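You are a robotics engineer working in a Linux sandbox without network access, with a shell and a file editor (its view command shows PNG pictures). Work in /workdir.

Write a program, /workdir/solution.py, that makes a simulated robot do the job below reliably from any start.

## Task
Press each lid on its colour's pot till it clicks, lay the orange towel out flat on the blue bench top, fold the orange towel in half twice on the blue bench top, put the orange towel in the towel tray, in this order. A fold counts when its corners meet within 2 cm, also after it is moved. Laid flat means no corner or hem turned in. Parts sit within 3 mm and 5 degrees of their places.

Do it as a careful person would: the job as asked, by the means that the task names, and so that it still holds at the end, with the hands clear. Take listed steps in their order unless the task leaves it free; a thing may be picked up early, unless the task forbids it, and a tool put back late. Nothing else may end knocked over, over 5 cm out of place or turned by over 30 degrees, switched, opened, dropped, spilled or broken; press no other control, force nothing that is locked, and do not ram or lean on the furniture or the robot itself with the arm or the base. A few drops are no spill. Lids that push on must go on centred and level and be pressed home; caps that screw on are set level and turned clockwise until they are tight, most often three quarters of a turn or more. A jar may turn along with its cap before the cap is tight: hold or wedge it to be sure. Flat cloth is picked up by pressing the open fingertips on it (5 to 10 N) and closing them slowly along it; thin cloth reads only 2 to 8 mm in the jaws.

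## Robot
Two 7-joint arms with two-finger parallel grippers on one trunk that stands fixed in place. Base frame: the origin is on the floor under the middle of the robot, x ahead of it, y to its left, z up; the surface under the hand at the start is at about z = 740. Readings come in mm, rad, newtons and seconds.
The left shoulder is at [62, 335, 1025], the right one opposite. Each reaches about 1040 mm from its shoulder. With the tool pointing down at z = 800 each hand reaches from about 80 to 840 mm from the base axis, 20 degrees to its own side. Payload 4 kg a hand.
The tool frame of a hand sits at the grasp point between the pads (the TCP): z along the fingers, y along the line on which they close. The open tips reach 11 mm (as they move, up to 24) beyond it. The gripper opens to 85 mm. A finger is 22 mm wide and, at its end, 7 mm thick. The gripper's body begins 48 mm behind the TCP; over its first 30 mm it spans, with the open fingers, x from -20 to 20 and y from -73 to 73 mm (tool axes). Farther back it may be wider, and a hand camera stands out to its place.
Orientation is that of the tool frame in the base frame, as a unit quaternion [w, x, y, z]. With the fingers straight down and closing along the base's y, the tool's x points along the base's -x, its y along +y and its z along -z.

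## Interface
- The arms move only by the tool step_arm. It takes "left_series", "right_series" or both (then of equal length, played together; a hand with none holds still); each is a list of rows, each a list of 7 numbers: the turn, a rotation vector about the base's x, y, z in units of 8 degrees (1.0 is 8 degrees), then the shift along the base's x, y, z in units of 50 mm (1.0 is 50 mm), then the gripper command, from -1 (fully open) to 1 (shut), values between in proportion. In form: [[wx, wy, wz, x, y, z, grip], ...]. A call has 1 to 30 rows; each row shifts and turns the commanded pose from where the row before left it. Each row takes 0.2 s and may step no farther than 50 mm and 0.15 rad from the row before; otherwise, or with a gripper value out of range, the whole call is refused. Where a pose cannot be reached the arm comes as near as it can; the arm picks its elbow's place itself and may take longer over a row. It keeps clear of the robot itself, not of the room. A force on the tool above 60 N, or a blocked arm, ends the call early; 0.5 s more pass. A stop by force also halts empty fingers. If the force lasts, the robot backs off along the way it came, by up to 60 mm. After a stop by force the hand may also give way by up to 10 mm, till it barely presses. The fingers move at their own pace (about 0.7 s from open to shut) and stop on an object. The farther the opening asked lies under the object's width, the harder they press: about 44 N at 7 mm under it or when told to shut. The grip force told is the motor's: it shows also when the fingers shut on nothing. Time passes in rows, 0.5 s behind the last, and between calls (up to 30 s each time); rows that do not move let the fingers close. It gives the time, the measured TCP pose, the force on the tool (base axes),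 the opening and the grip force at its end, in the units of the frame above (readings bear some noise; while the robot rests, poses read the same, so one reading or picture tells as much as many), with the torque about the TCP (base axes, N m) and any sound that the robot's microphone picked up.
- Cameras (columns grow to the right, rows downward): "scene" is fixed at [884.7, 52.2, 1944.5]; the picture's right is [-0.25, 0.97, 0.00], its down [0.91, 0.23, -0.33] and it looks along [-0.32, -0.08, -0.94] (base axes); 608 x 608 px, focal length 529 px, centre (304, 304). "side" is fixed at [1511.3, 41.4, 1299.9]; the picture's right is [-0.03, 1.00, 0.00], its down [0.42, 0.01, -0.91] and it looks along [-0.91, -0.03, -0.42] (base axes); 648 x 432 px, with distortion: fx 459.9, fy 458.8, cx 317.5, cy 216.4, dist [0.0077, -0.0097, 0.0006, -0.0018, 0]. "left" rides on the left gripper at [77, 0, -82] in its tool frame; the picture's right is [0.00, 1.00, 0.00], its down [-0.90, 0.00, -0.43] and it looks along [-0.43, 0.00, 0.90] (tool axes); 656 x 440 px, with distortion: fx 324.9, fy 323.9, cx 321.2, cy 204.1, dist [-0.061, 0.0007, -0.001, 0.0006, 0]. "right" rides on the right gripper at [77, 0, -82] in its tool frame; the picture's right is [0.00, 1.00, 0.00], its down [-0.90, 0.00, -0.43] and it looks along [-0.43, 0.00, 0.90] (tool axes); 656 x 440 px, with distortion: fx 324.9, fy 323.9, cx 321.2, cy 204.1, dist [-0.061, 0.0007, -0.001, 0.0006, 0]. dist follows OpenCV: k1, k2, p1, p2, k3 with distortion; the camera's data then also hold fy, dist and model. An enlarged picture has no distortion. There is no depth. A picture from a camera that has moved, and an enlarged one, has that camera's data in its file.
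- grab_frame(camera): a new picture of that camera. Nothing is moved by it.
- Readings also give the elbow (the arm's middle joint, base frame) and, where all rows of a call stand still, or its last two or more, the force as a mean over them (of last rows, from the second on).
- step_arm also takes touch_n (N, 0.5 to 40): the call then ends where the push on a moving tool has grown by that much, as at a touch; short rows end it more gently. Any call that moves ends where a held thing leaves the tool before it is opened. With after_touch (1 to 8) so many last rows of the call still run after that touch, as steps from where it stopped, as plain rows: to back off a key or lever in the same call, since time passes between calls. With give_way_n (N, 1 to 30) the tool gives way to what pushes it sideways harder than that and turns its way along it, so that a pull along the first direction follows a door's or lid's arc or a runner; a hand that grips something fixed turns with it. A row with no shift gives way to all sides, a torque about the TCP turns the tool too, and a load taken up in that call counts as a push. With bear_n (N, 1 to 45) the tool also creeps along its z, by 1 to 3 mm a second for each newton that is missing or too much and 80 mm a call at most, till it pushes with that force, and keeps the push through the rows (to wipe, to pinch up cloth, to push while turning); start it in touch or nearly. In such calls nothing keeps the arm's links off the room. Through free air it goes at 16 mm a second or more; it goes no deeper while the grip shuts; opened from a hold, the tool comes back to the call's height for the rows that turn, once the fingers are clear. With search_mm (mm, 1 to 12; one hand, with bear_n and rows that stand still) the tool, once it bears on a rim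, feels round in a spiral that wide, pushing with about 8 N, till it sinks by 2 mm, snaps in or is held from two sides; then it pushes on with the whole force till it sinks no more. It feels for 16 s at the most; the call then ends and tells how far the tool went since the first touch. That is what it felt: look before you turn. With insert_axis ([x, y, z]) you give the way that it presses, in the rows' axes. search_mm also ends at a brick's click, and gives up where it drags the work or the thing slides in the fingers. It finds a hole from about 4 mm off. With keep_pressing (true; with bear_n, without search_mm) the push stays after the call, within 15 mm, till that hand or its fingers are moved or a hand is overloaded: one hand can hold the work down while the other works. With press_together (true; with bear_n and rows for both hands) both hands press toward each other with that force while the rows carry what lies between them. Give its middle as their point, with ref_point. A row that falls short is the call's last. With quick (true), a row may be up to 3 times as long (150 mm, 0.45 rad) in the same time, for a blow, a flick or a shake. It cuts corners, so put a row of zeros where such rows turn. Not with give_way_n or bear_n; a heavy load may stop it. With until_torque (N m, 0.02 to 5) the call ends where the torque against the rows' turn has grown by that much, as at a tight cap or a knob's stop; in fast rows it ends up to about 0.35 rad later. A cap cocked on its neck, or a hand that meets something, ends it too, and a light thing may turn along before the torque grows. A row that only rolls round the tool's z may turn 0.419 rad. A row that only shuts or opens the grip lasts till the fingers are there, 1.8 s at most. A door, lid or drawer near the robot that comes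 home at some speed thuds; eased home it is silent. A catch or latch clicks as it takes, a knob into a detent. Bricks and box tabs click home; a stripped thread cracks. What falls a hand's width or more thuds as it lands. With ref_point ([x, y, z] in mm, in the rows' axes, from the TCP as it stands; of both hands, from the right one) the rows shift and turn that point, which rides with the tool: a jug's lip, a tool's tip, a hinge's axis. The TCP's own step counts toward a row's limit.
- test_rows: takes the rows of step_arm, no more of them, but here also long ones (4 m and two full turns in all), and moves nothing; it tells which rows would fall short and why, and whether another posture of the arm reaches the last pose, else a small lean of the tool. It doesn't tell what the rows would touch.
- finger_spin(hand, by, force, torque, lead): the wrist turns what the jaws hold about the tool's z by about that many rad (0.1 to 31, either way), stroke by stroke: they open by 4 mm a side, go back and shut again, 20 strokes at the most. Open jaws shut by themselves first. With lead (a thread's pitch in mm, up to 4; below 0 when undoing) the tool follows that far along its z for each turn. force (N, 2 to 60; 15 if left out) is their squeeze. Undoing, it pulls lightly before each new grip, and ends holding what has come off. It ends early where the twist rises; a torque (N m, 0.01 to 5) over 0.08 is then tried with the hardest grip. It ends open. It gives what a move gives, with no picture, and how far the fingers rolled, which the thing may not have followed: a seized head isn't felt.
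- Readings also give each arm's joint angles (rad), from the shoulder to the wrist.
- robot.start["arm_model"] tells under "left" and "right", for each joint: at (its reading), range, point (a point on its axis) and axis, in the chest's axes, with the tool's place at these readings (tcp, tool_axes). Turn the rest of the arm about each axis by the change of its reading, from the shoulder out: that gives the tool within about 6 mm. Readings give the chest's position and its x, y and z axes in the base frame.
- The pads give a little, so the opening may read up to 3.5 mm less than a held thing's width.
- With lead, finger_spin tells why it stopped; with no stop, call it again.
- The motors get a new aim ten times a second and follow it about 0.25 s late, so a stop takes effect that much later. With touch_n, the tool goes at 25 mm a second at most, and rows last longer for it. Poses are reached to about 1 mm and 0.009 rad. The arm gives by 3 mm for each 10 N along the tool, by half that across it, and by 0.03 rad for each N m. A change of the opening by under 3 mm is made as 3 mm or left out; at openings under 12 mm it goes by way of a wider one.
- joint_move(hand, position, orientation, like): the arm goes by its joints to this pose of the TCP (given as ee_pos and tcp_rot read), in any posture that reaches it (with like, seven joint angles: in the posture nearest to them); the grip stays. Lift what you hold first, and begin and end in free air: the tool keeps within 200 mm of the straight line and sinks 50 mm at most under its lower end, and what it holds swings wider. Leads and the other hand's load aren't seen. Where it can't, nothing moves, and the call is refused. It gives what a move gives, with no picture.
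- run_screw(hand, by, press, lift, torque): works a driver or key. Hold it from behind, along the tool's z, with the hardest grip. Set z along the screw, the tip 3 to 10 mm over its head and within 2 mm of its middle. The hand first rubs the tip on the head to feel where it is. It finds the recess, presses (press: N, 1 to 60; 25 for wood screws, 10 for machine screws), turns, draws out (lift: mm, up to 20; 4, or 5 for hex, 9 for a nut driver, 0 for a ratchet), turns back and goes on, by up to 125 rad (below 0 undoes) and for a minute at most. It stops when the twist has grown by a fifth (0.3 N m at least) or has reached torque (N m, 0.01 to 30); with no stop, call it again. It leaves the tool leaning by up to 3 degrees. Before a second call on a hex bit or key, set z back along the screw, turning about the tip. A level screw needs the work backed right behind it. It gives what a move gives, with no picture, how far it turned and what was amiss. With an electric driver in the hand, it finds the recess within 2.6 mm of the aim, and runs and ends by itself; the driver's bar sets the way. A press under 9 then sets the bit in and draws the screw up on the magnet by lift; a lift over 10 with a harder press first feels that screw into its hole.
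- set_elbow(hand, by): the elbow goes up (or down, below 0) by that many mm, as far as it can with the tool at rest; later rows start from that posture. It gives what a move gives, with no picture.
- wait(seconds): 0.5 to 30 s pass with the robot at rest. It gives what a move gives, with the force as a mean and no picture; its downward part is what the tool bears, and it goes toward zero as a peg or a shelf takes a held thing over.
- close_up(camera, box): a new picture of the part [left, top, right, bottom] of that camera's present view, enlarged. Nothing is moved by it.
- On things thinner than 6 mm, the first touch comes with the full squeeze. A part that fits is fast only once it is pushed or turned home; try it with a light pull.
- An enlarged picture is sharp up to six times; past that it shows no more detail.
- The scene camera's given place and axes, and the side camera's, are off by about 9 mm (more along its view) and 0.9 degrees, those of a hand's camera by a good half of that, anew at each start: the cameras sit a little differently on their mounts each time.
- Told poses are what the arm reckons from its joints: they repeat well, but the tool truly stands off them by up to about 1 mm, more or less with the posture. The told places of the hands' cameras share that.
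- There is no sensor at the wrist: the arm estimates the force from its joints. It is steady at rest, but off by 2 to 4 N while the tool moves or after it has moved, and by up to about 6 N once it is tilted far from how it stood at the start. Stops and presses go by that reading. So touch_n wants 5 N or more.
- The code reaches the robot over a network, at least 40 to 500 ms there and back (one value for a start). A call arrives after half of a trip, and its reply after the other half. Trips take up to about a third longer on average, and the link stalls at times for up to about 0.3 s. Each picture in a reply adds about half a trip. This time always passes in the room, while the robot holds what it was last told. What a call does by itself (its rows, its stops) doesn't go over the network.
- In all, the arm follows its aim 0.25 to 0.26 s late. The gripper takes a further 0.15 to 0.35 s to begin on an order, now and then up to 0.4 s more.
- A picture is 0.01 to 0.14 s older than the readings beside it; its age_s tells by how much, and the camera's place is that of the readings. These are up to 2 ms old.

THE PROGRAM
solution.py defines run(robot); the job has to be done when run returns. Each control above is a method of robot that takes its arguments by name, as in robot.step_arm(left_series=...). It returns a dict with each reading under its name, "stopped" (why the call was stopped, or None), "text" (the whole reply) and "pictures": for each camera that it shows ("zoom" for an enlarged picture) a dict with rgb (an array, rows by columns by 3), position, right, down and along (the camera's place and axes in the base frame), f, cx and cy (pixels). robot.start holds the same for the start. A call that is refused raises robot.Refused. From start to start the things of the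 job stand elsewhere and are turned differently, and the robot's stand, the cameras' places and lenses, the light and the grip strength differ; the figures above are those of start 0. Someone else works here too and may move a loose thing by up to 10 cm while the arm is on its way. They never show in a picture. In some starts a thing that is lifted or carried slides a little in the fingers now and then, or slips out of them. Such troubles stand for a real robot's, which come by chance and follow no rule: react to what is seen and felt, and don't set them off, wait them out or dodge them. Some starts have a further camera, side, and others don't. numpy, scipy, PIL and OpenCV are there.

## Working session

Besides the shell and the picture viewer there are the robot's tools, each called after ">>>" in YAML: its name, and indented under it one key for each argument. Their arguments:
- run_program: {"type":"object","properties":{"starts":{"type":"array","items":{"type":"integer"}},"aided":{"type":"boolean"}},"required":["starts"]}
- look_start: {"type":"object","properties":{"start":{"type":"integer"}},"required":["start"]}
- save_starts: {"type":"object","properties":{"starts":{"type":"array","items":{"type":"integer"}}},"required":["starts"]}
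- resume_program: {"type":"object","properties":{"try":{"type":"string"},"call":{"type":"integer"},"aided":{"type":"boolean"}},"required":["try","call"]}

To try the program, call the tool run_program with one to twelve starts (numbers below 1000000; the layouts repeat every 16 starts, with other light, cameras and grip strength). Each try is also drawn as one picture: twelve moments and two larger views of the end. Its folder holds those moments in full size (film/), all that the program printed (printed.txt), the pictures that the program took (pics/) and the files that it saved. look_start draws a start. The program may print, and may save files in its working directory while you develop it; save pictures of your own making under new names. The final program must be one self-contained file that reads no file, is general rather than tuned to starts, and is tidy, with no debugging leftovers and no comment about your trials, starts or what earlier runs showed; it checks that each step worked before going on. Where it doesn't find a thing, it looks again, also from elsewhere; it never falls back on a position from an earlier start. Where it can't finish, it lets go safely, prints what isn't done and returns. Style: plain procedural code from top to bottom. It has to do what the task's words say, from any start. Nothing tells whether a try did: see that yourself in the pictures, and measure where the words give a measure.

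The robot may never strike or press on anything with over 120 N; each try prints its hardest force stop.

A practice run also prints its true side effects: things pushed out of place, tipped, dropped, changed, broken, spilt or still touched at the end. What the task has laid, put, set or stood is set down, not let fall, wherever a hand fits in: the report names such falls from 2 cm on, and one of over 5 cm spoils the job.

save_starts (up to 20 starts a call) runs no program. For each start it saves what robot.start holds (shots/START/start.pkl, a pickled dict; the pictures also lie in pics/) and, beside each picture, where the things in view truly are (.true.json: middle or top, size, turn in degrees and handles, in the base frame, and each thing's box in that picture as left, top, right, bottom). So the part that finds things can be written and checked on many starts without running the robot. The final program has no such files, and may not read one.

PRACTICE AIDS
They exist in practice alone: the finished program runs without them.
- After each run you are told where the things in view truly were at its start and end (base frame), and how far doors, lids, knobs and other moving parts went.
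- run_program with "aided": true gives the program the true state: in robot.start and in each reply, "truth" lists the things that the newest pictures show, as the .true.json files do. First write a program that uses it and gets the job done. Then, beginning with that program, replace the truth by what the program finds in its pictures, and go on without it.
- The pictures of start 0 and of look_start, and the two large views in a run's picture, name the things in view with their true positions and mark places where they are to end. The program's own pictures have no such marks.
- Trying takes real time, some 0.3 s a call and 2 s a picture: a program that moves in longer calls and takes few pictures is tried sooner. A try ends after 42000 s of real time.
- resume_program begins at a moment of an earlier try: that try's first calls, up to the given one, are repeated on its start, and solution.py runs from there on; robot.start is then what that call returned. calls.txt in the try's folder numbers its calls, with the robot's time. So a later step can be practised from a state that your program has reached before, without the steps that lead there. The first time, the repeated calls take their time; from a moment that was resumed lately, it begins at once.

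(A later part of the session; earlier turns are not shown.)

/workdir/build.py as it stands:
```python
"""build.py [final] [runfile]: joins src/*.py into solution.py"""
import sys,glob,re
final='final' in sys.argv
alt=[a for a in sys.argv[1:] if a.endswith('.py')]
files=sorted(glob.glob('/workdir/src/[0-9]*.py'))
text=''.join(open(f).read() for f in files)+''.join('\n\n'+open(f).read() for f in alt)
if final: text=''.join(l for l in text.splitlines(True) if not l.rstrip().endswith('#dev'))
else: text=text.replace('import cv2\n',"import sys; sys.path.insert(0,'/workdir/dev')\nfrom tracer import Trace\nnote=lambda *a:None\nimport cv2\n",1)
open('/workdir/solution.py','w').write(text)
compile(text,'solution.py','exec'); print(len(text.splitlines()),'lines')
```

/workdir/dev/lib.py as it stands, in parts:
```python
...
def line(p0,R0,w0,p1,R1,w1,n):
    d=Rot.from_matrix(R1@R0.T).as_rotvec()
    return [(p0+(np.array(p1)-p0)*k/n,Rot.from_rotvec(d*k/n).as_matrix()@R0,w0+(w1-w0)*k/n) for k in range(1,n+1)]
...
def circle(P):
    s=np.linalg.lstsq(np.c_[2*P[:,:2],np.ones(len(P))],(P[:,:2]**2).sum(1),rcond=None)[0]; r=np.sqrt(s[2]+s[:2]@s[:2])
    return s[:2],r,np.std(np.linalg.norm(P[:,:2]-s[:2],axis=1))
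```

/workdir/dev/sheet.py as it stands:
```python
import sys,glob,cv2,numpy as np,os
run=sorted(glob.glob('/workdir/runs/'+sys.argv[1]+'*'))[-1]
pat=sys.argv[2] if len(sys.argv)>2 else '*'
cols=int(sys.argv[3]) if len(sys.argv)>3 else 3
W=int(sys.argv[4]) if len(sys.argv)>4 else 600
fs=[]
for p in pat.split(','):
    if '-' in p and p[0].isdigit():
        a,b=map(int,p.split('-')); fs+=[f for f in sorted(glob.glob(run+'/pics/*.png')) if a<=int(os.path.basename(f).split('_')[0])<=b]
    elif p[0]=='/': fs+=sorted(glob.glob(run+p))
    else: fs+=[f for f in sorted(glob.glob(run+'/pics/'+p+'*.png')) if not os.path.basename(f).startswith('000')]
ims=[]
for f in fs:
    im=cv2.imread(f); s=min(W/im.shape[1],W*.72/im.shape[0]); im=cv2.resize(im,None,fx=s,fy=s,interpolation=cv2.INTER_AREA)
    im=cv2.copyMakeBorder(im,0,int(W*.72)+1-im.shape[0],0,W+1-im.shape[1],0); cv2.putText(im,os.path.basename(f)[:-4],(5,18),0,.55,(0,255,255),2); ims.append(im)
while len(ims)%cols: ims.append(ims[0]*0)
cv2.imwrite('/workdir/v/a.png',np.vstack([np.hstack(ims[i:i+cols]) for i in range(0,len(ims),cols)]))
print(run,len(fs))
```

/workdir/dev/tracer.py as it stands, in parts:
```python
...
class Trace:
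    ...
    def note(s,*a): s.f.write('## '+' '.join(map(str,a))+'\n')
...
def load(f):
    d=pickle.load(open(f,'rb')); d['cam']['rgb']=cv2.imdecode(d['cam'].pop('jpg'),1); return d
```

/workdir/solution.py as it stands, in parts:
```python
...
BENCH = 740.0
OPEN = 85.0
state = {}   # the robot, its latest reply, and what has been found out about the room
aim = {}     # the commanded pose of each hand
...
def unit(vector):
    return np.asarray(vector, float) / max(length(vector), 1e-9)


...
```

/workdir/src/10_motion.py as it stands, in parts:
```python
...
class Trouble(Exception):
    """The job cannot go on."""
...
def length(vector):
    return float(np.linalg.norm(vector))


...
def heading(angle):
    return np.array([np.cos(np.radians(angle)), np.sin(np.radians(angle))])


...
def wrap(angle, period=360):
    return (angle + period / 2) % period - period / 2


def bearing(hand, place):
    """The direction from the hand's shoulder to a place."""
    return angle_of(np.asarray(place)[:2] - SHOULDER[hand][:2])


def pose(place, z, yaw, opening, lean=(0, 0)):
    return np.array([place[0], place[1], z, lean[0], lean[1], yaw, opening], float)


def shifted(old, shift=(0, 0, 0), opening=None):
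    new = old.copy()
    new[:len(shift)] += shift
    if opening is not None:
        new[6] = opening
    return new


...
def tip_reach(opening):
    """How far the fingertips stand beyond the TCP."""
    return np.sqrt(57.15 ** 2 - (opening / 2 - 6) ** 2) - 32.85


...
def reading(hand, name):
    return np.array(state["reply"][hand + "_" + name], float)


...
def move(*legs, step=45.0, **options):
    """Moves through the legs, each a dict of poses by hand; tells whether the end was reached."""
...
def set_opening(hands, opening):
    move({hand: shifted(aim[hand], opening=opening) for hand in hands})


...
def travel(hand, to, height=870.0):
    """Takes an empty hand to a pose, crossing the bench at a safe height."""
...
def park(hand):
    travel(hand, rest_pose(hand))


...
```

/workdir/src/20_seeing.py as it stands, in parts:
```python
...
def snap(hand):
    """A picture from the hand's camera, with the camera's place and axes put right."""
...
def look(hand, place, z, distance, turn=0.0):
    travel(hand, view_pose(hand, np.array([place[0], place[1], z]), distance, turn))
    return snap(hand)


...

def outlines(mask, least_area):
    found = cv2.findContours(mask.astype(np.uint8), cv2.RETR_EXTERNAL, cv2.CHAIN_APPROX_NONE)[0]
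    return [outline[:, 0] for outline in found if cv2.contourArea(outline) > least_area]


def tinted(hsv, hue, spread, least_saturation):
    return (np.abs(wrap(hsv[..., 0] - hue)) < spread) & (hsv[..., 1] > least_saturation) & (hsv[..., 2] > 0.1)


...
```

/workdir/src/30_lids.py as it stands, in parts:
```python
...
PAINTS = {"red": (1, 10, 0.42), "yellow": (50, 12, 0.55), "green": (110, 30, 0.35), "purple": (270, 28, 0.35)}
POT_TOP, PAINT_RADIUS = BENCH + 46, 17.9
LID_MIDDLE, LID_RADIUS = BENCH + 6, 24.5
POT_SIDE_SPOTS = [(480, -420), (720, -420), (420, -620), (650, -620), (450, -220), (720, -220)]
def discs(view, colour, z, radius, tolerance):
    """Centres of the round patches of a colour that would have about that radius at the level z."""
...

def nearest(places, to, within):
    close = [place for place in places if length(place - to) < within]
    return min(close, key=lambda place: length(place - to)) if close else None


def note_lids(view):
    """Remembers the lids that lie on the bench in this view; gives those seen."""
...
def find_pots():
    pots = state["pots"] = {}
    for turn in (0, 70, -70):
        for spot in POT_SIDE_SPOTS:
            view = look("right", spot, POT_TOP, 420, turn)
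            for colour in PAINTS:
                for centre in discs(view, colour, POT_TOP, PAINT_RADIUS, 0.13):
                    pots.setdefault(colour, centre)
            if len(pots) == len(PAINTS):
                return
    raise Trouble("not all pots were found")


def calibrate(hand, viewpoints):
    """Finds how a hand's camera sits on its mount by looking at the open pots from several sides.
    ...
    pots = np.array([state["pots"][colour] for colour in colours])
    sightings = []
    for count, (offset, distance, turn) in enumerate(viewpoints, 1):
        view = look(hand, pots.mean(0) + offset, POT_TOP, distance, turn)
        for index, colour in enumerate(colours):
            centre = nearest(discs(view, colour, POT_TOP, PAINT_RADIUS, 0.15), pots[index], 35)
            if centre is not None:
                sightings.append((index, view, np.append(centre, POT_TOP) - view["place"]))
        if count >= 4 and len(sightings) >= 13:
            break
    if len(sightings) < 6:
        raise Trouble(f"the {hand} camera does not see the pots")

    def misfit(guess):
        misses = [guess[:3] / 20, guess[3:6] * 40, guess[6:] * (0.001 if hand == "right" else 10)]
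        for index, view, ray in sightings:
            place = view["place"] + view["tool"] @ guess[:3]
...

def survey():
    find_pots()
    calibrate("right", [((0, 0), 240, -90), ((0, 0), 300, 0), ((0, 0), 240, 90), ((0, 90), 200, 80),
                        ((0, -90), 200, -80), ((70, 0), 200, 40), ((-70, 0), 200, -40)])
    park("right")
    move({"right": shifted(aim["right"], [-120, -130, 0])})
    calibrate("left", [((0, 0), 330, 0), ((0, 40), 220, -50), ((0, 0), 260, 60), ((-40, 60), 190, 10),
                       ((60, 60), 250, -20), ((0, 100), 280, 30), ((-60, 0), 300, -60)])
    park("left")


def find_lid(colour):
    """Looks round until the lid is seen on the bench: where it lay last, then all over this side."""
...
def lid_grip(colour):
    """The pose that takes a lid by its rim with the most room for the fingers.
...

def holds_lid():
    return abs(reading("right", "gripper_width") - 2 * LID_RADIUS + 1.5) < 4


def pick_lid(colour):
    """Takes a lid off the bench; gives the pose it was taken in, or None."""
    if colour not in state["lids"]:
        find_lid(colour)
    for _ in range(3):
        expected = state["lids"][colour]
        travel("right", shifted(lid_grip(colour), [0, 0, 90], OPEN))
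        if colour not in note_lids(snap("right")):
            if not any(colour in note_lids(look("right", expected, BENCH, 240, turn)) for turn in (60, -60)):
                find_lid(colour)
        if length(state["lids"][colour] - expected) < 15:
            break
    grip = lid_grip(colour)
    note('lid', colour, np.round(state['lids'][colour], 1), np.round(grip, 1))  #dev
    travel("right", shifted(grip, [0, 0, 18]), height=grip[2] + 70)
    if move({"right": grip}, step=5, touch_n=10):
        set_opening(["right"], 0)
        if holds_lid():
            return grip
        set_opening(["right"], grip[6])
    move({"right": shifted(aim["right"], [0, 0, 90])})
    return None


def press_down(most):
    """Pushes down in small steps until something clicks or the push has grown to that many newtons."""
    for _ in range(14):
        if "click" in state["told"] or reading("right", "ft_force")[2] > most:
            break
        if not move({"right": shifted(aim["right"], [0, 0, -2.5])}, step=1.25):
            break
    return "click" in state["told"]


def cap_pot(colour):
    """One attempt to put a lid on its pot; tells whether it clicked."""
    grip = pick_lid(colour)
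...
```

```bash
cd /workdir/runs && sed -n '93,156p' 007_start2/trace.txt | cut -c1-170 | grep -v "^[0-9]* step_arm" ; echo; sed -n '173,192p' 007_start2/trace.txt | cut -c1-190; echo; sed -n '93,131p' 007_start1/trace.txt | cut -c1-170 | grep -v "^[0-9]* step_arm"; sed -n '225,240p' 007_start15/trace.txt | cut -c1-190
```

```text
## lid red [ 431.3 -435.5] [ 431.3 -435.5  763.7    0.    -0.   164.8   64. ]
     r [432.4, -436.8, 780.6] F=[0.8, -3.9, -0.4] w=64.4 g=0.0 q=[-0.3, 0.6, -0.1, 2.0, 0.1, 0.5, -0.1]
     r [432.9, -436.8, 762.4] F=[0.8, -3.1, 0.3] w=64.0 g=0.0 q=[-0.3, 0.7, -0.1, 2.1, 0.1, 0.4, -0.1]
     r [433.0, -436.9, 762.8] F=[0.8, -3.1, 0.6] w=48.6 g=25.1 q=[-0.3, 0.7, -0.1, 2.1, 0.1, 0.4, -0.1]
     r [365.0, -262.4, 830.7] F=[1.7, -2.9, -0.6] w=48.6 g=24.9 q=[0.0, 0.4, -0.2, 2.2, 0.2, 0.5, -0.2]
     red pot lid ([363.0, -263.0, 814.0], 0)
     r [365.0, -262.4, 830.6] F=[1.8, -2.7, -0.7] w=48.6 g=24.9 q=[0.0, 0.4, -0.2, 2.2, 0.2, 0.5, -0.2]
     red pot lid ([363.0, -263.0, 813.0], 0)
56 grab_frame cap_pot<<genexpr><cap_pots {'camera': 'right'}
## pot red [ 407.5 -249.9] [ 407.79479864 -249.03919524]
     r [409.2, -250.8, 811.8] F=[1.2, -3.0, 0.0] w=48.6 g=24.4 q=[0.1, 0.5, -0.2, 2.1, 0.2, 0.5, -0.2]
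     red pot lid ([407.0, -251.0, 795.0], 0)
     r [409.1, -250.7, 809.1] F=[1.0, -3.0, 0.2] w=48.6 g=25.0 q=[0.1, 0.5, -0.2, 2.1, 0.2, 0.5, -0.2]
     !! stopped in row 4 (right hand): the force on the tool changed by as much as was asked; the commanded pose now lies on the row's line, as far along as the tool got
     red pot lid ([407.0, -251.0, 792.0], 0)
     r [409.1, -250.2, 808.1] F=[-0.7, -1.4, 4.1] w=48.6 g=24.5 q=[0.1, 0.5, -0.2, 2.1, 0.2, 0.5, -0.2]
     red pot lid ([407.0, -251.0, 791.0], 0)
     r [408.7, -250.1, 803.6] F=[-1.1, -0.7, 0.4] w=48.6 g=24.9 q=[0.1, 0.5, -0.2, 2.1, 0.2, 0.5, -0.2]
     red pot lid ([406.0, -251.0, 787.0], 1)
     r [408.4, -249.7, 801.9] F=[-0.6, -0.5, 0.5] w=48.6 g=24.8 q=[0.1, 0.5, -0.2, 2.1, 0.2, 0.5, -0.2]
     red pot lid ([406.0, -250.0, 785.0], 1)
     r [408.4, -249.7, 801.6] F=[-1.4, -0.9, 5.4] w=48.6 g=24.4 q=[0.1, 0.5, -0.2, 2.1, 0.2, 0.5, -0.2]
     r [408.5, -249.6, 801.4] F=[-2.5, -1.0, 10.3] w=48.6 g=25.0 q=[0.1, 0.5, -0.2, 2.1, 0.2, 0.5, -0.2]
     red pot lid ([406.0, -250.0, 784.0], 0)
     r [408.6, -249.5, 801.4] F=[-3.9, -1.4, 17.7] w=48.6 g=25.1 q=[0.1, 0.5, -0.2, 2.1, 0.2, 0.5, -0.2]
     red pot lid ([407.0, -250.0, 784.0], 0)
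     r [408.8, -249.7, 800.5] F=[-5.1, -0.2, 20.0] w=48.6 g=24.4 q=[0.1, 0.5, -0.2, 2.1, 0.2, 0.5, -0.2]
     r [409.1, -249.4, 798.2] F=[-3.3, -0.9, 20.3] w=48.3 g=24.0 q=[0.1, 0.5, -0.2, 2.1, 0.2, 0.5, -0.2]
     r [409.7, -249.3, 795.7] F=[-3.5, -0.4, 20.2] w=48.3 g=23.7 q=[0.1, 0.6, -0.2, 2.1, 0.2, 0.5, -0.2]
     r [410.0, -249.3, 793.5] F=[-3.2, -0.8, 20.3] w=48.3 g=23.9 q=[0.1, 0.6, -0.2, 2.1, 0.2, 0.5, -0.2]
     r [410.2, -249.2, 791.4] F=[-1.9, 0.0, 20.4] w=47.9 g=24.0 q=[0.1, 0.6, -0.2, 2.1, 0.2, 0.5, -0.2]
     red pot lid ([406.0, -250.0, 784.0], 0)
     r [410.4, -249.4, 788.9] F=[-1.7, 0.1, 20.5] w=47.9 g=23.3 q=[0.1, 0.6, -0.2, 2.1, 0.2, 0.4, -0.2]
     r [410.6, -249.3, 786.5] F=[-1.9, -0.7, 20.3] w=47.9 g=22.6 q=[0.1, 0.6, -0.2, 2.1, 0.2, 0.4, -0.2]
     r [411.0, -249.2, 784.2] F=[-2.9, -0.6, 20.0] w=47.9 g=23.1 q=[0.1, 0.6, -0.2, 2.1, 0.2, 0.4, -0.2]
     r [410.3, -249.3, 785.5] F=[1.4, 1.2, 0.0] w=47.9 g=23.0 q=[0.1, 0.6, -0.2, 2.1, 0.2, 0.4, -0.2]
     red pot lid ([406.0, -251.0, 786.0], 0)
     r [408.8, -250.9, 785.5] F=[1.0, -1.8, -0.4] w=64.0 g=0.1 q=[0.1, 0.6, -0.2, 2.1, 0.2, 0.4, -0.2]
     red pot lid ([406.0, -250.0, 785.0], 0)
     r [408.6, -251.3, 855.9] F=[1.2, -2.1, -1.9] w=64.0 g=0.1 q=[0.0, 0.4, -0.2, 2.1, 0.2, 0.7, -0.1]

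## lid yellow [ 820.2 -179.4] [ 813.8 -180.7  766.1   17.6    3.6  191.6   64. ]
85 step_arm cap_pot<<genexpr><cap_pots {'right_series': 3} t=134.8 real=314
     r [813.9, -181.7, 785.0] F=[1.0, -2.2, -0.3] w=64.0 g=0.1 q=[0.2, 1.1, -0.1, 0.8, 0.1, 0.9, -0.0]
86 step_arm cap_pot<<genexpr><cap_pots {'right_series': 4, 'touch_n': 10} t=136.3 real=317
     r [813.5, -181.3, 766.6] F=[1.6, -1.4, 0.6] w=64.0 g=0.0 q=[0.2, 1.2, -0.1, 0.8, 0.1, 0.8, -0.0]
87 step_arm cap_pot<<genexpr><cap_pots {'right_series': 1} t=138.1 real=323
     r [813.6, -181.3, 767.1] F=[1.5, -1.5, 0.7] w=48.6 g=24.8 q=[0.2, 1.2, -0.1, 0.8, 0.1, 0.8, -0.0]
     yellow pot lid ([819.0, -180.0, 746.0], 0)
88 step_arm cap_pot<<genexpr><cap_pots {'right_series': 15} t=140.0 real=329
     r [710.2, -202.9, 830.4] F=[1.2, -2.0, -0.4] w=6.6 g=1.5 q=[0.1, 0.8, -0.1, 1.4, 0.2, 0.6, -0.1]
     !! stopped in row 6 (right hand): the held thing left the tool; the commanded pose is now the measured one
     yellow pot lid ([740.0, -186.0, 746.0], 0)
89 step_arm cap_pot<<genexpr><cap_pots {'right_series': 1} t=140.9 real=331
     r [710.1, -202.9, 830.5] F=[0.8, -2.2, -0.6] w=0.0 g=20.2 q=[0.1, 0.8, -0.1, 1.4, 0.2, 0.6, -0.1]
90 grab_frame cap_pot<<genexpr><cap_pots {'camera': 'right'}
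## pot yellow [ 483.8 -249.7] None
91 step_arm cap_pot<<genexpr><cap_pots {'right_series': 1} t=142.8 real=335
     r [710.0, -202.9, 830.3] F=[0.8, -2.2, -0.7] w=64.4 g=0.0 q=[0.1, 0.8, -0.1, 1.4, 0.2, 0.6, -0.1]
92 step_arm cap_pot<<genexpr><cap_pots {'right_series': 2} t=143.9 real=338
     r [709.6, -203.3, 901.1] F=[0.5, -1.7, -0.1] w=64.4 g=0.1 q=[0.1, 0.7, -0.1, 1.3, 0.1, 0.8, -0.1]

## lid red [ 495.9 -450.7] [ 495.9 -450.7  763.7    0.    -0.   165.1   64. ]
     r [497.0, -452.2, 781.0] F=[-1.3, 1.1, -0.4] w=64.4 g=0.1 q=[-0.3, 0.7, -0.1, 1.8, 0.1, 0.6, -0.0]
     r [497.4, -452.3, 763.4] F=[-1.4, 1.1, 0.3] w=64.1 g=0.1 q=[-0.3, 0.7, -0.1, 1.8, 0.1, 0.6, -0.0]
     r [497.3, -452.3, 763.6] F=[-1.5, 1.1, 0.5] w=48.8 g=37.0 q=[-0.3, 0.7, -0.1, 1.8, 0.1, 0.6, -0.0]
     red pot lid ([498.0, -452.0, 746.0], 0)
     r [363.1, -261.9, 831.8] F=[0.1, 0.3, -0.5] w=48.8 g=36.1 q=[0.1, 0.4, -0.2, 2.2, 0.1, 0.5, -0.1]
     red pot lid ([363.0, -261.0, 815.0], 0)
     r [363.3, -262.1, 831.5] F=[0.6, 0.8, -0.7] w=48.8 g=36.5 q=[0.1, 0.4, -0.2, 2.2, 0.1, 0.5, -0.1]
     red pot lid ([364.0, -261.0, 814.0], 0)
56 grab_frame cap_pot<<genexpr><cap_pots {'camera': 'right'}
## pot red [ 405.1 -249.1] [ 405.53167358 -249.98455971]
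     r [405.4, -250.8, 812.0] F=[-0.9, 1.7, -1.2] w=48.8 g=37.0 q=[0.1, 0.5, -0.2, 2.1, 0.2, 0.5, -0.2]
     red pot lid ([406.0, -250.0, 795.0], 0)
     r [405.8, -251.0, 802.0] F=[-1.0, 1.3, 0.3] w=48.8 g=36.5 q=[0.1, 0.5, -0.2, 2.1, 0.2, 0.5, -0.2]
     !! stopped in row 7 (right hand): the force on the tool changed by as much as was asked; the commanded pose now lies on the row's line, as far along as the tool got
     red pot lid ([406.0, -250.0, 785.0], 0)
     r [405.9, -250.9, 801.9] F=[-1.7, 1.0, 4.5] w=48.8 g=37.3 q=[0.1, 0.5, -0.2, 2.1, 0.2, 0.5, -0.2]
     r [405.9, -250.8, 801.8] F=[-3.3, 0.5, 11.9] w=48.8 g=36.9 q=[0.1, 0.5, -0.2, 2.1, 0.2, 0.5, -0.2]
     red pot lid ([406.0, -250.0, 784.0], 0)
     r [405.9, -250.7, 801.7] F=[-4.1, 0.3, 16.9] w=48.8 g=36.7 q=[0.1, 0.5, -0.2, 2.1, 0.2, 0.5, -0.2]
     r [406.0, -250.7, 801.6] F=[-5.2, -0.1, 21.5] w=48.8 g=36.9 q=[0.1, 0.5, -0.2, 2.1, 0.2, 0.5, -0.2]
     red pot lid ([407.0, -250.0, 784.0], 0)
     r [405.4, -250.9, 800.7] F=[-7.6, -1.0, 26.6] w=48.8 g=36.4 q=[0.1, 0.5, -0.2, 2.1, 0.2, 0.5, -0.2]
     !! heard: snap
     red pot lid ([406.0, -250.0, 783.0], 0)
     r [405.5, -250.9, 800.6] F=[-7.8, -1.0, 30.9] w=48.8 g=37.3 q=[0.1, 0.5, -0.2, 2.1, 0.2, 0.5, -0.2]
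## lid green [ 618.8 -563.9] [ 618.8 -563.9  763.7    0.    -0.   157.7   64. ]
104 step_arm cap_pot<<genexpr><cap_pots {'right_series': 3} t=157.0 real=406
     r [618.9, -564.0, 782.6] F=[-0.1, -0.7, -0.2] w=64.4 g=0.1 q=[-0.2, 1.0, 0.4, 1.2, -0.4, 1.0, 0.2]
     green pot lid ([608.0, -514.0, 746.0], 0)
105 step_arm cap_pot<<genexpr><cap_pots {'right_series': 4, 'touch_n': 10} t=158.5 real=409
     r [620.1, -563.7, 769.6] F=[-1.4, 0.1, 6.0] w=64.8 g=1.9 q=[-0.2, 1.0, 0.4, 1.2, -0.4, 1.0, 0.2]
     green pot lid ([608.0, -514.0, 747.0], 2)
106 step_arm cap_pot<<genexpr><cap_pots {'right_series': 1} t=160.2 real=413
     r [624.1, -563.6, 775.8] F=[1.9, 2.2, 12.7] w=0.0 g=20.7 q=[-0.2, 1.0, 0.4, 1.2, -0.4, 1.0, 0.2]
     green pot lid ([602.0, -539.0, 749.0], 7)
107 step_arm cap_pot<<genexpr><cap_pots {'right_series': 1} t=163.2 real=419
     r [623.9, -563.3, 776.4] F=[-0.7, -0.7, -0.7] w=64.1 g=0.0 q=[-0.2, 1.0, 0.4, 1.2, -0.4, 1.0, 0.2]
     green pot lid ([602.0, -537.0, 746.0], 0)
108 step_arm cap_pot<<genexpr><cap_pots {'right_series': 2} t=164.4 real=421
     r [618.7, -563.1, 855.1] F=[-0.3, -0.3, -2.0] w=64.1 g=0.0 q=[-0.2, 0.9, 0.4, 1.2, -0.3, 1.2, 0.2]
## NOT CAPPED green
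```

```bash
cd /workdir/runs && for d in 007_*; do echo -n "$d: "; grep -B1 "heard: snap" $d/trace.txt | grep -o "F=\[[^]]*\]" | tr '\n' ' '; echo; done; grep -h "heard" 007_*/trace.txt | sort | uniq -c; tail -2 007_start0/trace.txt
```

```text
007_start0: F=[-2.3, 2.8, 20.7] F=[-7.9, 4.1, 31.4] F=[-6.8, 1.0, 24.4] F=[-8.7, 4.6, 20.4] 
007_start1: F=[-7.6, -1.0, 26.6] F=[-4.7, -1.3, 16.0] 
007_start10: F=[-7.0, 0.2, 25.2] F=[-9.9, 0.2, 25.4] F=[-8.6, -2.5, 16.1] F=[-5.6, -0.7, 15.3] 
007_start13: F=[-8.4, 0.0, 19.1] F=[-4.3, 0.1, 13.8] F=[-9.7, 0.7, 17.1] 
007_start15: F=[-4.5, 3.2, 21.0] F=[-8.1, 0.3, 19.2] F=[-10.5, -1.3, 23.4] 
007_start2: F=[-6.4, -4.9, 17.8] 
007_start3: F=[-3.8, -1.5, 21.8] F=[-4.1, 0.8, 25.1] F=[-9.5, 0.0, 23.5] F=[-8.6, -1.1, 25.2] 
007_start4: F=[-7.7, 1.1, 20.3] F=[-5.9, 2.4, 20.2] F=[-5.1, -4.0, 22.5] F=[-10.1, 1.9, 24.2] 
007_start7: F=[-6.7, 0.9, 24.6] F=[-3.8, -0.6, 15.9] F=[-6.2, -2.7, 16.8] F=[-0.6, -1.4, 13.1] 
007_start8: F=[-4.9, -5.8, 21.0] F=[-6.6, -0.7, 19.3] F=[-7.4, -1.1, 25.6] F=[-7.2, -1.3, 12.7] 
     33      !! heard: snap
154 step_arm travel<park<cap_pots {'right_series': 6} t=224.7 real=601
     r [441.8, -445.3, 1002.3] F=[-0.9, 0.0, 0.3] w=85.0 g=0.0 q=[-0.2, 0.3, 0.1, 1.7, -0.0, 1.2, 0.3]
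```

```bash
cd /workdir && python3 - <<'E'
s=open('src/30_lids.py').read()
a=s.index('def holds_lid')
s=s[:a]+'''def holds_lid():
    return abs(reading("right", "gripper_width") - 2 * LID_RADIUS + 1) < 4


def pick_lid(colour):
    """Takes a lid off the bench; gives the pose it was taken in, or None."""
    if colour not in state["lids"]:
        find_lid(colour)
    for _ in range(4):
        expected = state["lids"][colour]
        travel("right", shifted(lid_grip(colour), [0, 0, 90], OPEN))
        if colour not in note_lids(snap("right")):
            if not any(colour in note_lids(look("right", expected, BENCH, 240, turn)) for turn in (60, -60)):
                find_lid(colour)
        if length(state["lids"][colour] - expected) > 15:
            continue
        grip = lid_grip(colour)
        note('lid', colour, np.round(state['lids'][colour], 1), np.round(grip, 1))  #dev
        travel("right", shifted(grip, [0, 0, 24]), height=grip[2] + 70)
        if colour_at(snap("right"), colour, state["lids"][colour], BENCH + 12):
            break
    else:
        return None
    move({"right": grip}, step=5, touch_n=7)
    if reading("right", "ee_pos")[2] < grip[2] + 4:
        set_opening(["right"], 0)
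        if holds_lid():
            return grip
        set_opening(["right"], grip[6])
    move({"right": shifted(aim["right"], [0, 0, 90])})
    return None


def heard_click():
    return any("heard" in line and ("snap" in line or "click" in line) for line in state["told"].splitlines())


def press_down(most, stroke):
    """Pushes down in short strokes till there is a click or that many newtons; tells whether it clicked."""
    for _ in range(8):
        if heard_click() or reading("right", "ft_force")[2] > most:
            break
        if not move({"right": shifted(aim["right"], [0, 0, -stroke])}, step=stroke / 2):
            break
    clicked = heard_click()
    move({"right": shifted(aim["right"], [0, 0, max(0.0, reading("right", "ee_pos")[2] - aim["right"][2])])})
    return clicked


def set_lid_on(colour, grip):
    """Carries the held lid to its pot and seats it; gives None if it was lost, else whether it clicked."""
    lid, pot = state["lids"].pop(colour), state["pots"][colour]
    turn = wrap(bearing("right", pot) - bearing("right", lid))
    spin = Rotation.from_euler("z", turn, degrees=True).as_matrix()[:2, :2]
    seat = pose(pot + spin @ (grip[:2] - lid), grip[2] + POT_TOP - BENCH, grip[5] + turn, 0, spin @ grip[3:5])
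    lifted = shifted(aim["right"], [0, 0, POT_TOP - BENCH + 12])
    aside = shifted(seat, [*(45 * heading(seat[5])), 14])
    clicked = None
    if move({"right": lifted}, {"right": aside}, step=30) and holds_lid():
        seen = nearest(discs(snap("right"), colour, POT_TOP, PAINT_RADIUS, 0.1), pot, 120)
        note('pot', colour, np.round(pot, 1), seen)  #dev
        if seen is not None and length(seen - pot) > 3:
            seat = shifted(seat, seen - pot)
            state["pots"][colour] = seen
        if move({"right": shifted(seat, [0, 0, 12])}, {"right": shifted(seat, [0, 0, 3])}, step=15) and holds_lid():
            move({"right": shifted(seat, [0, 0, -12])}, step=2, touch_n=6)
            clicked = press_down(9, 2.5)
    set_opening(["right"], grip[6])
    move({"right": shifted(aim["right"], [0, 0, 45])})
    return clicked


def press_lid_home(colour):
    """Presses the middle of a seated lid with the shut fingertips; tells whether it clicked."""
    pot = state["pots"][colour]
    on_top = pose(pot, POT_TOP + 5 + tip_reach(0), bearing("right", pot) + 180, 0)
    if not travel("right", shifted(on_top, [0, 0, 30]), height=on_top[2] + 30):
        return False
    set_opening(["right"], 0)
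    move({"right": shifted(on_top, [0, 0, 8])}, step=15)
    move({"right": shifted(on_top, [0, 0, -3])}, step=3, touch_n=6)
    clicked = press_down(44, 3.5)
    move({"right": shifted(on_top, [0, 0, 45])})
    return clicked


def cap_pot(colour):
    for _ in range(5):
        grip = pick_lid(colour)
        clicked = None if grip is None else set_lid_on(colour, grip)
        if clicked is not None and (clicked or press_lid_home(colour)):
            return
    raise Trouble(f"the {colour} lid did not click onto its pot")


def cap_pots():
    for colour in PAINTS:
        cap_pot(colour)
    park("right")
'''
s=s.replace('''def nearest(places''','''def colour_at(view, colour, place, z):
    """Whether a lid's colour shows all round a place, as it does when the lid lies there."""
    ring = [np.append(place + 17 * heading(angle), z) for angle in range(0, 360, 30)]
    return sample(view, tinted(view["hsv"], *PAINTS[colour][:2], 0.2), ring).mean() > 0.8


def nearest(places''')
s=s.replace('''    pots = state["pots"] = {}
''','''    pots = state["pots"]
''')
s=s.replace('''            if len(pots) == len(PAINTS):
                return
''','''            if len(pots) == len(PAINTS):
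                return
''')
s=s.replace('''        if count >= 4 and len(sightings) >= 13:''','''        if count >= 5 and len(sightings) >= 16:''')
s=s.replace('''def survey():
    find_pots()
    calibrate("right", [((0, 0), 240, -90), ((0, 0), 300, 0), ((0, 0), 240, 90), ((0, 90), 200, 80),
                        ((0, -90), 200, -80), ((70, 0), 200, 40), ((-70, 0), 200, -40)])''','''def survey():
    state.update(pots={}, lids={})
    find_pots()
    calibrate("right", [((0, -60), 170, -90), ((0, 60), 260, -80), ((0, 0), 320, 0), ((0, -70), 220, 90),
                        ((0, 70), 170, 80), ((70, 0), 200, 40), ((-70, 0), 200, -40)])
    for spot in POT_SIDE_SPOTS[:2]:
        note_lids(look("right", spot, BENCH, 430))''')
open('src/30_lids.py','w').write(s)
s=open('src/20_seeing.py').read()
s=s.replace('''def outlines(''','''def to_pixels(view, points):
    local = (np.reshape(points, (-1, 3)) - view["place"]) @ view["axes"]
    flat = local[:, :2] / np.maximum(local[:, 2:], 1.0)
    square = np.minimum((flat ** 2).sum(1, keepdims=True), 3.0)
    k1, k2, p1, p2, k3 = view["distortion"]
    bent = flat * (1 + square * (k1 + square * (k2 + square * k3)) + 2 * flat @ [[p2], [p1]]) + square * [p2, p1]
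    return bent * np.diag(view["lens"])[:2] + view["lens"][:2, 2]


def sample(view, image, points):
    """The values of an image of this view at some points of the room."""
    columns, rows = np.round(to_pixels(view, points)).astype(int).T
    return image[rows.clip(0, image.shape[0] - 1), columns.clip(0, image.shape[1] - 1)]


def outlines(''')
open('src/20_seeing.py','w').write(s)
E
python3 build.py; ls runs/00[345]*/ | head -50; python3 dev/sheet.py 005_start0 '*' 4 450
```

```text
541 lines
runs/003_start0/:
calls.txt
film
film.png
pics
printed.txt
solution.py

runs/004_start0/:
calls.txt
film
film.png
pics
printed.txt
solution.py

runs/005_start0/:
calls.txt
film
film.png
log_01_near.pkl
log_02_hang.pkl
log_03_trail.pkl
log_04_trail.pkl
log_05_near.pkl
log_06_diag.pkl
log_07_peaks.pkl
log_08_peaks.pkl
log_09_near.pkl
log_10_two.pkl
log_11_down.pkl
log_12_flat.pkl
log_13_flat.pkl
log_14_flat.pkl
pics
printed.txt
solution.py

runs/005_start10/:
calls.txt
film
film.png
log_01_near.pkl
log_02_hang.pkl
log_03_trail.pkl
log_04_trail.pkl
log_05_near.pkl
log_06_diag.pkl
log_07_peaks.pkl
log_08_peaks.pkl
/workdir/runs/005_start0 14
```

View /workdir/v/a.png

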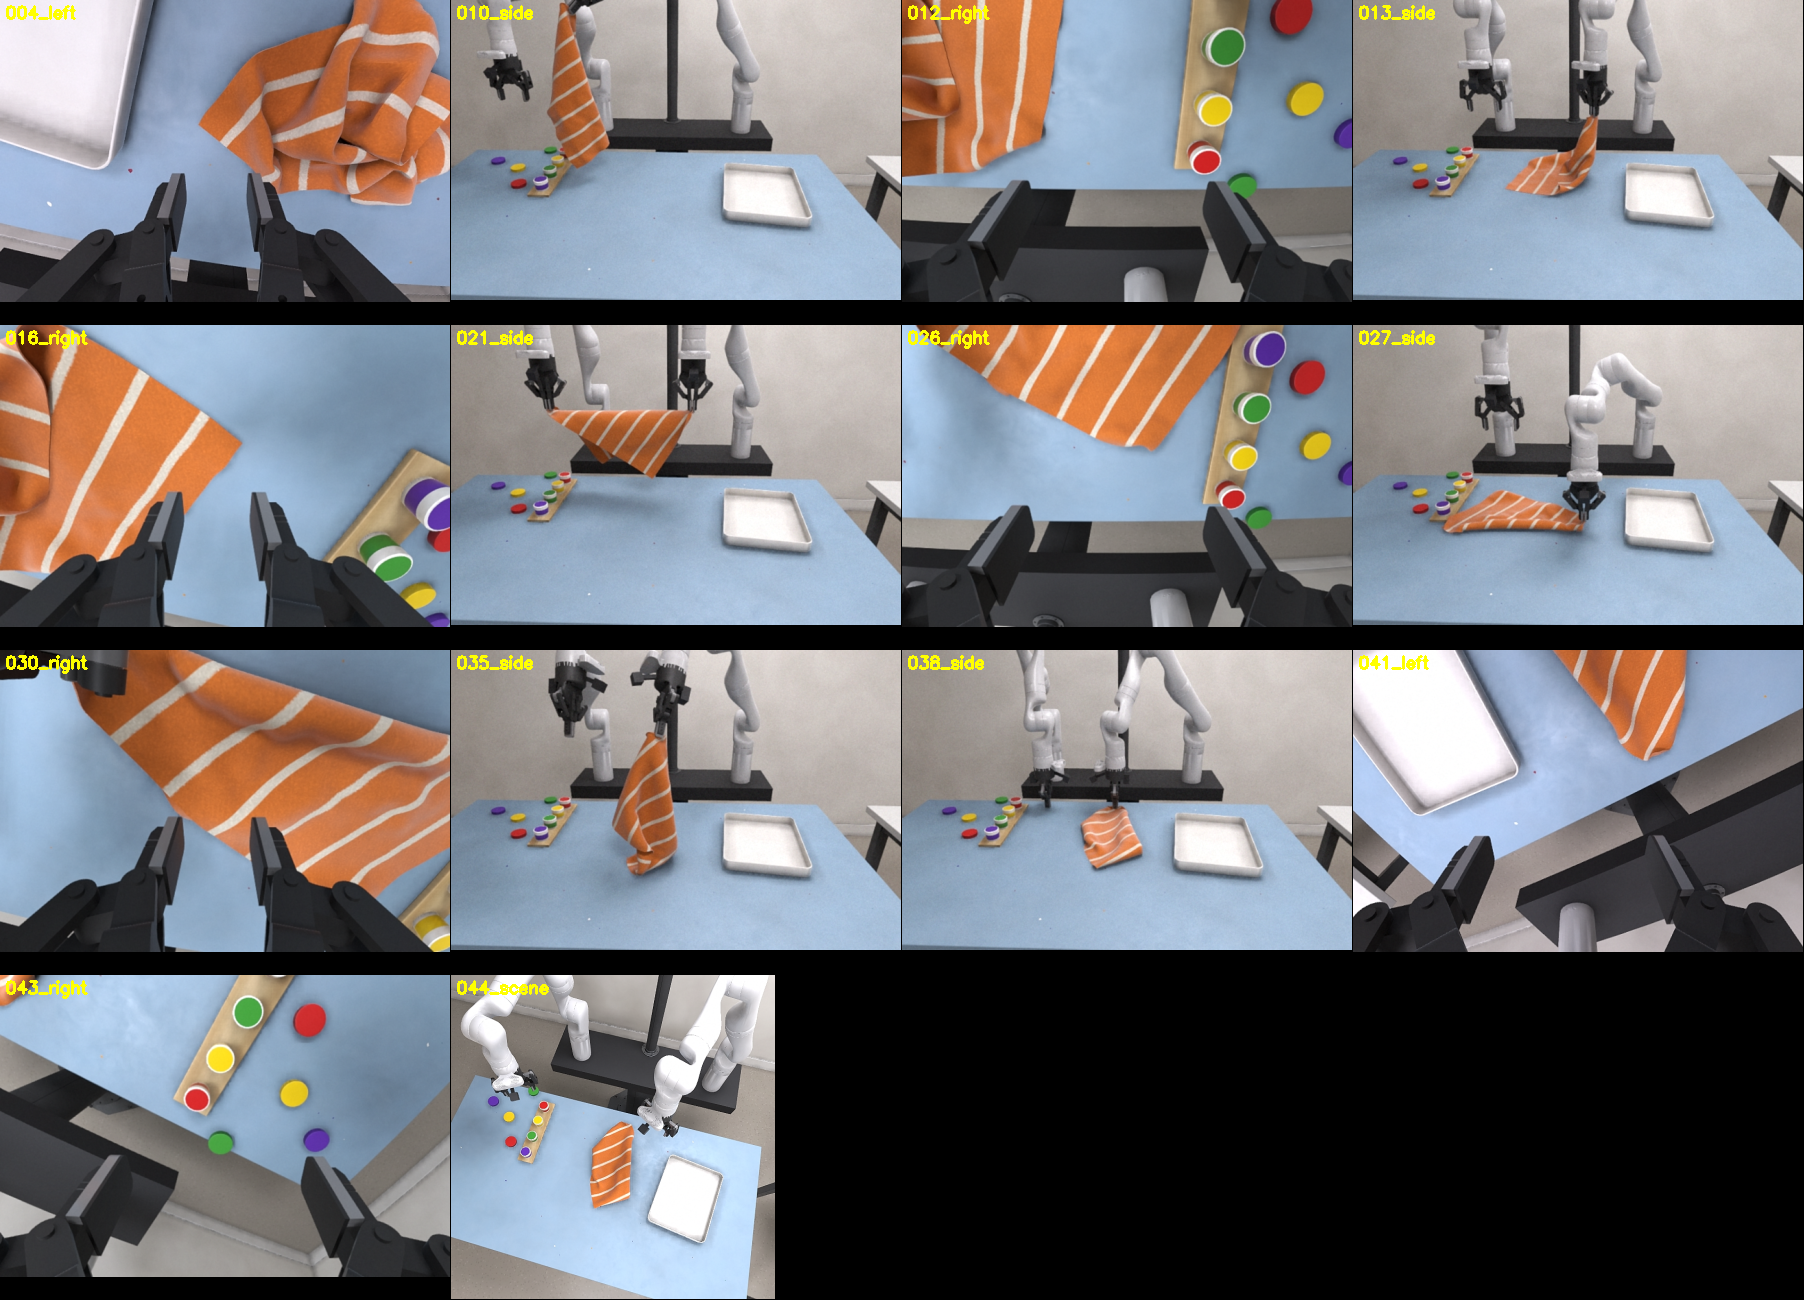

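```bash
cd /workdir && cat > src/40_towelsight.py <<'E'


# ---------------------------------------------------------------- seeing the towel

TOWEL_LENGTH, TOWEL_WIDTH = 400.0, 300.0
STRIPE_PITCH = TOWEL_LENGTH / 7
PLAN_ORIGIN, PLAN_SHAPE = np.array([150, -650]), (900, 1350)


def disc_kernel(radius):
    return cv2.getStructuringElement(cv2.MORPH_ELLIPSE, (2 * radius + 1, 2 * radius + 1))


def plan_of(view, z=BENCH + 2):
    """The view redrawn from straight above at 1 mm a cell, rows along x and columns along y."""
    rows, columns = (size // 5 for size in PLAN_SHAPE)
    cells = np.stack(np.mgrid[:rows, :columns], -1) * 5 + 2 + PLAN_ORIGIN
    pixels = to_pixels(view, np.dstack([cells, np.full((rows, columns), z)])).reshape(rows, columns, 2)
    pixels = cv2.resize(pixels.astype(np.float32), PLAN_SHAPE[::-1])
    rgb = cv2.remap(view["rgb"], pixels, None, cv2.INTER_LINEAR)
    hsv = cv2.cvtColor(rgb, cv2.COLOR_RGB2HSV)
    orange = cv2.morphologyEx(tinted(hsv, 19, 10, 0.45).astype(np.uint8), cv2.MORPH_OPEN, disc_kernel(1))
    cloth = cv2.morphologyEx(orange, cv2.MORPH_CLOSE, disc_kernel(9))
    cloth = cv2.morphologyEx(cloth, cv2.MORPH_OPEN, disc_kernel(3))
    outline = max(outlines(cloth, 2500), key=cv2.contourArea, default=np.zeros((0, 2)))
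    return {"rgb": rgb, "orange": orange > 0, "cloth": cloth > 0, "outline": outline[:, ::-1] + PLAN_ORIGIN * 1.0,
            "bench": tinted(hsv, 210, 45, 0.04) & (hsv[..., 2] > 0.25)}


def share(plan, layer, places):
    """The part of some places at which a layer of the plan is set."""
    rows, columns = np.round(np.reshape(places, (-1, 2)) - PLAN_ORIGIN).astype(int).T
    return plan[layer][rows.clip(0, PLAN_SHAPE[0] - 1), columns.clip(0, PLAN_SHAPE[1] - 1)].mean()


def patch(origin, first, first_steps, second, second_steps):
    return [origin + a * first + b * second for a in first_steps for b in second_steps]


def evenly_spaced(outline):
    closed = np.vstack([outline, outline[:1]])
    closed[1:-1] = (closed[:-2] + closed[1:-1] + closed[2:]) / 3
    run = np.append(0, np.cumsum(np.linalg.norm(np.diff(closed, axis=0), axis=1)))
    return np.column_stack([np.interp(np.arange(0, run[-1]), run, closed[:, axis]) for axis in (0, 1)])


def fit_line(points):
    """A point on the line, its direction from the first point to the last, and the scatter about it."""
    middle = points.mean(0)
    along, across = np.linalg.svd(points - middle, full_matrices=False)[2]
    return middle, along * np.sign(along @ (points[-1] - points[0])), np.std(points @ across)


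def corners_of(plan):
    """The points that stick out of the towel's outline, those most like a corner of its own first.

    Each has its tip, the directions of its hem and side, and a flaw: under 1 for a corner that is square,
    has straight edges, lies clear on the bench and shows the first stripe along its hem.
    """
    if len(plan["outline"]) == 0:
        return []
    points = evenly_spaced(plan["outline"])
    before, after = np.roll(points, 28, 0), np.roll(points, -28, 0)
    bulge = np.linalg.norm(points - (before + after) / 2, axis=1)
    corners = []
    for index in np.argsort(-bulge):
        if bulge[index] < 9:
            break
        nearby = np.take(bulge, range(index - 20, index + 21), mode="wrap")
        if bulge[index] < nearby.max() or not share(plan, "cloth", (before[index] + after[index]) / 2):
            continue
        (start, first, wobble), (end, second, waver) = (
            fit_line(np.take(points, index + way * np.arange(7, 52), 0, mode="wrap")) for way in (1, -1))
        skew = abs(np.degrees(np.arccos(np.clip(first @ second, -1, 1))) - 90)
        tip = points[index]
        if skew < 40:
            tip = start + first * np.linalg.solve(np.column_stack([first, -second]), end - start)[0]
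        stripes = []
        for hem, side in ((first, second), (second, first)):
            across = np.arange(8, 46, 4)
            plain = share(plan, "orange", patch(tip, hem, across, side, [6, 11, 16, 42, 48, 54]))
            stripe = np.mean([share(plan, "orange", patch(tip, hem, [way], side, np.arange(21, 37))) < 0.7
                              for way in across])
            stripes.append((2 - plain - stripe, hem, side))
        mismatch, hem, side = min(stripes, key=lambda choice: choice[0])
        around = patch(tip, hem, range(0, 41, 8), side, [-8]) + patch(tip, side, range(0, 41, 8), hem, [-8])
        flaws = [skew / 20, max(wobble, waver) / 2.2, length(tip - points[index]) / 9, mismatch / 0.4,
                 (1 - share(plan, "bench", around)) / 0.6]
        corners.append({"tip": tip if length(tip - points[index]) < 9 else points[index], "hem": hem, "side": side,
                        "inward": unit(hem + side), "flaw": max(flaws)})
        corners[-1]['flaws'] = np.round(flaws, 2)  #dev
    return sorted(corners, key=lambda corner: corner["flaw"])
E
python3 build.py && cat > dev/viz.py <<'E'
import sys,glob,json,os; sys.path.insert(0,'/workdir'); sys.path.insert(0,'/workdir/dev')
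import numpy as np, cv2, importlib, pickle
import solution as s
from tracer import load
from scipy.spatial.transform import Rotation
def mkview(p,rgb,tool=np.eye(3),m=np.zeros(6)):
    sm=cv2.GaussianBlur(rgb,(0,0),.8).astype(np.float32)/255
    return dict(rgb=sm,hsv=cv2.cvtColor(sm,cv2.COLOR_RGB2HSV),tool=tool,place=np.array(p['position'])+tool@m[:3],axes=Rotation.from_rotvec(tool@m[3:]).as_matrix()@np.column_stack([p['right'],p['down'],p['along']]),
      lens=np.array([[p['f'],0,p['cx']],[0,p.get('fy',p['f']),p['cy']],[0,0,1]],float),distortion=np.array(p.get('dist',np.zeros(5)),float))
def shot(f):
    d=load(f); h=d['camera']; m=np.zeros(6); tool=np.eye(3)
    if h in s.HANDS:
        tool=Rotation.from_quat(np.roll(d['state'][h+'_tcp_rot'],-1)).as_matrix(); m=d.get('mount',{}).get(h,m)
    v=mkview(d['cam'],d['cam']['rgb'],tool,m); v['hand']=h; v['truth']={t['name']:t for t in d.get('truth') or []}; v['who']=d['who']; v['name']=f.split('/')[-2][4:].replace('start','s')+':'+f[-7:-4]
    return v
def draw(v,size=600,plan=None,centre=None,span=None):
    plan=plan or s.plan_of(v); im=np.ascontiguousarray((plan['rgb'][...,::-1]*255).astype(np.uint8))
    P=lambda p:(int(round(p[1]-s.PLAN_ORIGIN[1])),int(round(p[0]-s.PLAN_ORIGIN[0])))
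    for p in plan['outline']: im[P(p)[::-1]]=(255,0,0)
    for c in s.corners_of(plan):
        col=(0,255,0) if c['flaw']<1 else (0,0,255)
        cv2.line(im,P(c['tip']),P(c['tip']+45*c['hem']),col,2); cv2.line(im,P(c['tip']),P(c['tip']+45*c['side']),col,1)
        cv2.putText(im,f"{c['flaw']:.1f}/{np.argmax(c['flaws'])}",P(c['tip']-c['inward']*22+[0,-22]),0,.5,(0,0,0),2)
    t=v.get('truth',{}).get('orange towel')
    if t:
        for i,c in enumerate(t['own_corners']): cv2.circle(im,P(c),4,(255,0,255),-1 if c[2]<752 else 1)
    if centre is None:
        a=v['axes'][:,2]; centre=(v['place']+a*(742-v['place'][2])/a[2])[:2]
    span=span or min(700,(v['place'][2]-740)*1.6)
    k=size/span; c=P(centre); im=cv2.warpAffine(im,np.array([[k,0,size/2-k*c[0]],[0,k,size/2-k*c[1]]]),(size,size))
    cv2.putText(im,v.get('name',''),(4,16),0,.5,(0,255,255),2)
    return im
def grid(ims,cols,out='/workdir/v/a.png'):
    ims=list(ims)
    while len(ims)%cols: ims.append(ims[0]*0)
    cv2.imwrite(out,np.vstack([np.hstack(ims[i:i+cols]) for i in range(0,len(ims),cols)]))
E
python3 - <<'E'
import sys; sys.path.insert(0,'/workdir/dev')
from viz import *
ims=[]
for run in ['005_start0','005_start5','005_start10']:
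    for f in sorted(glob.glob(f'/workdir/runs/{run}/pics/0[0-3]*_[lr]*.png')):
        if '/000_' in f: continue
        v=mkview(json.load(open(f[:-3]+'json')),cv2.imread(f)[...,::-1].copy()); v['name']=run[4:]+f[-14:-4]
        ims.append(draw(v,380))
print(len(ims)); grid(ims[:15],5)
E
```

```text
633 lines
15
```

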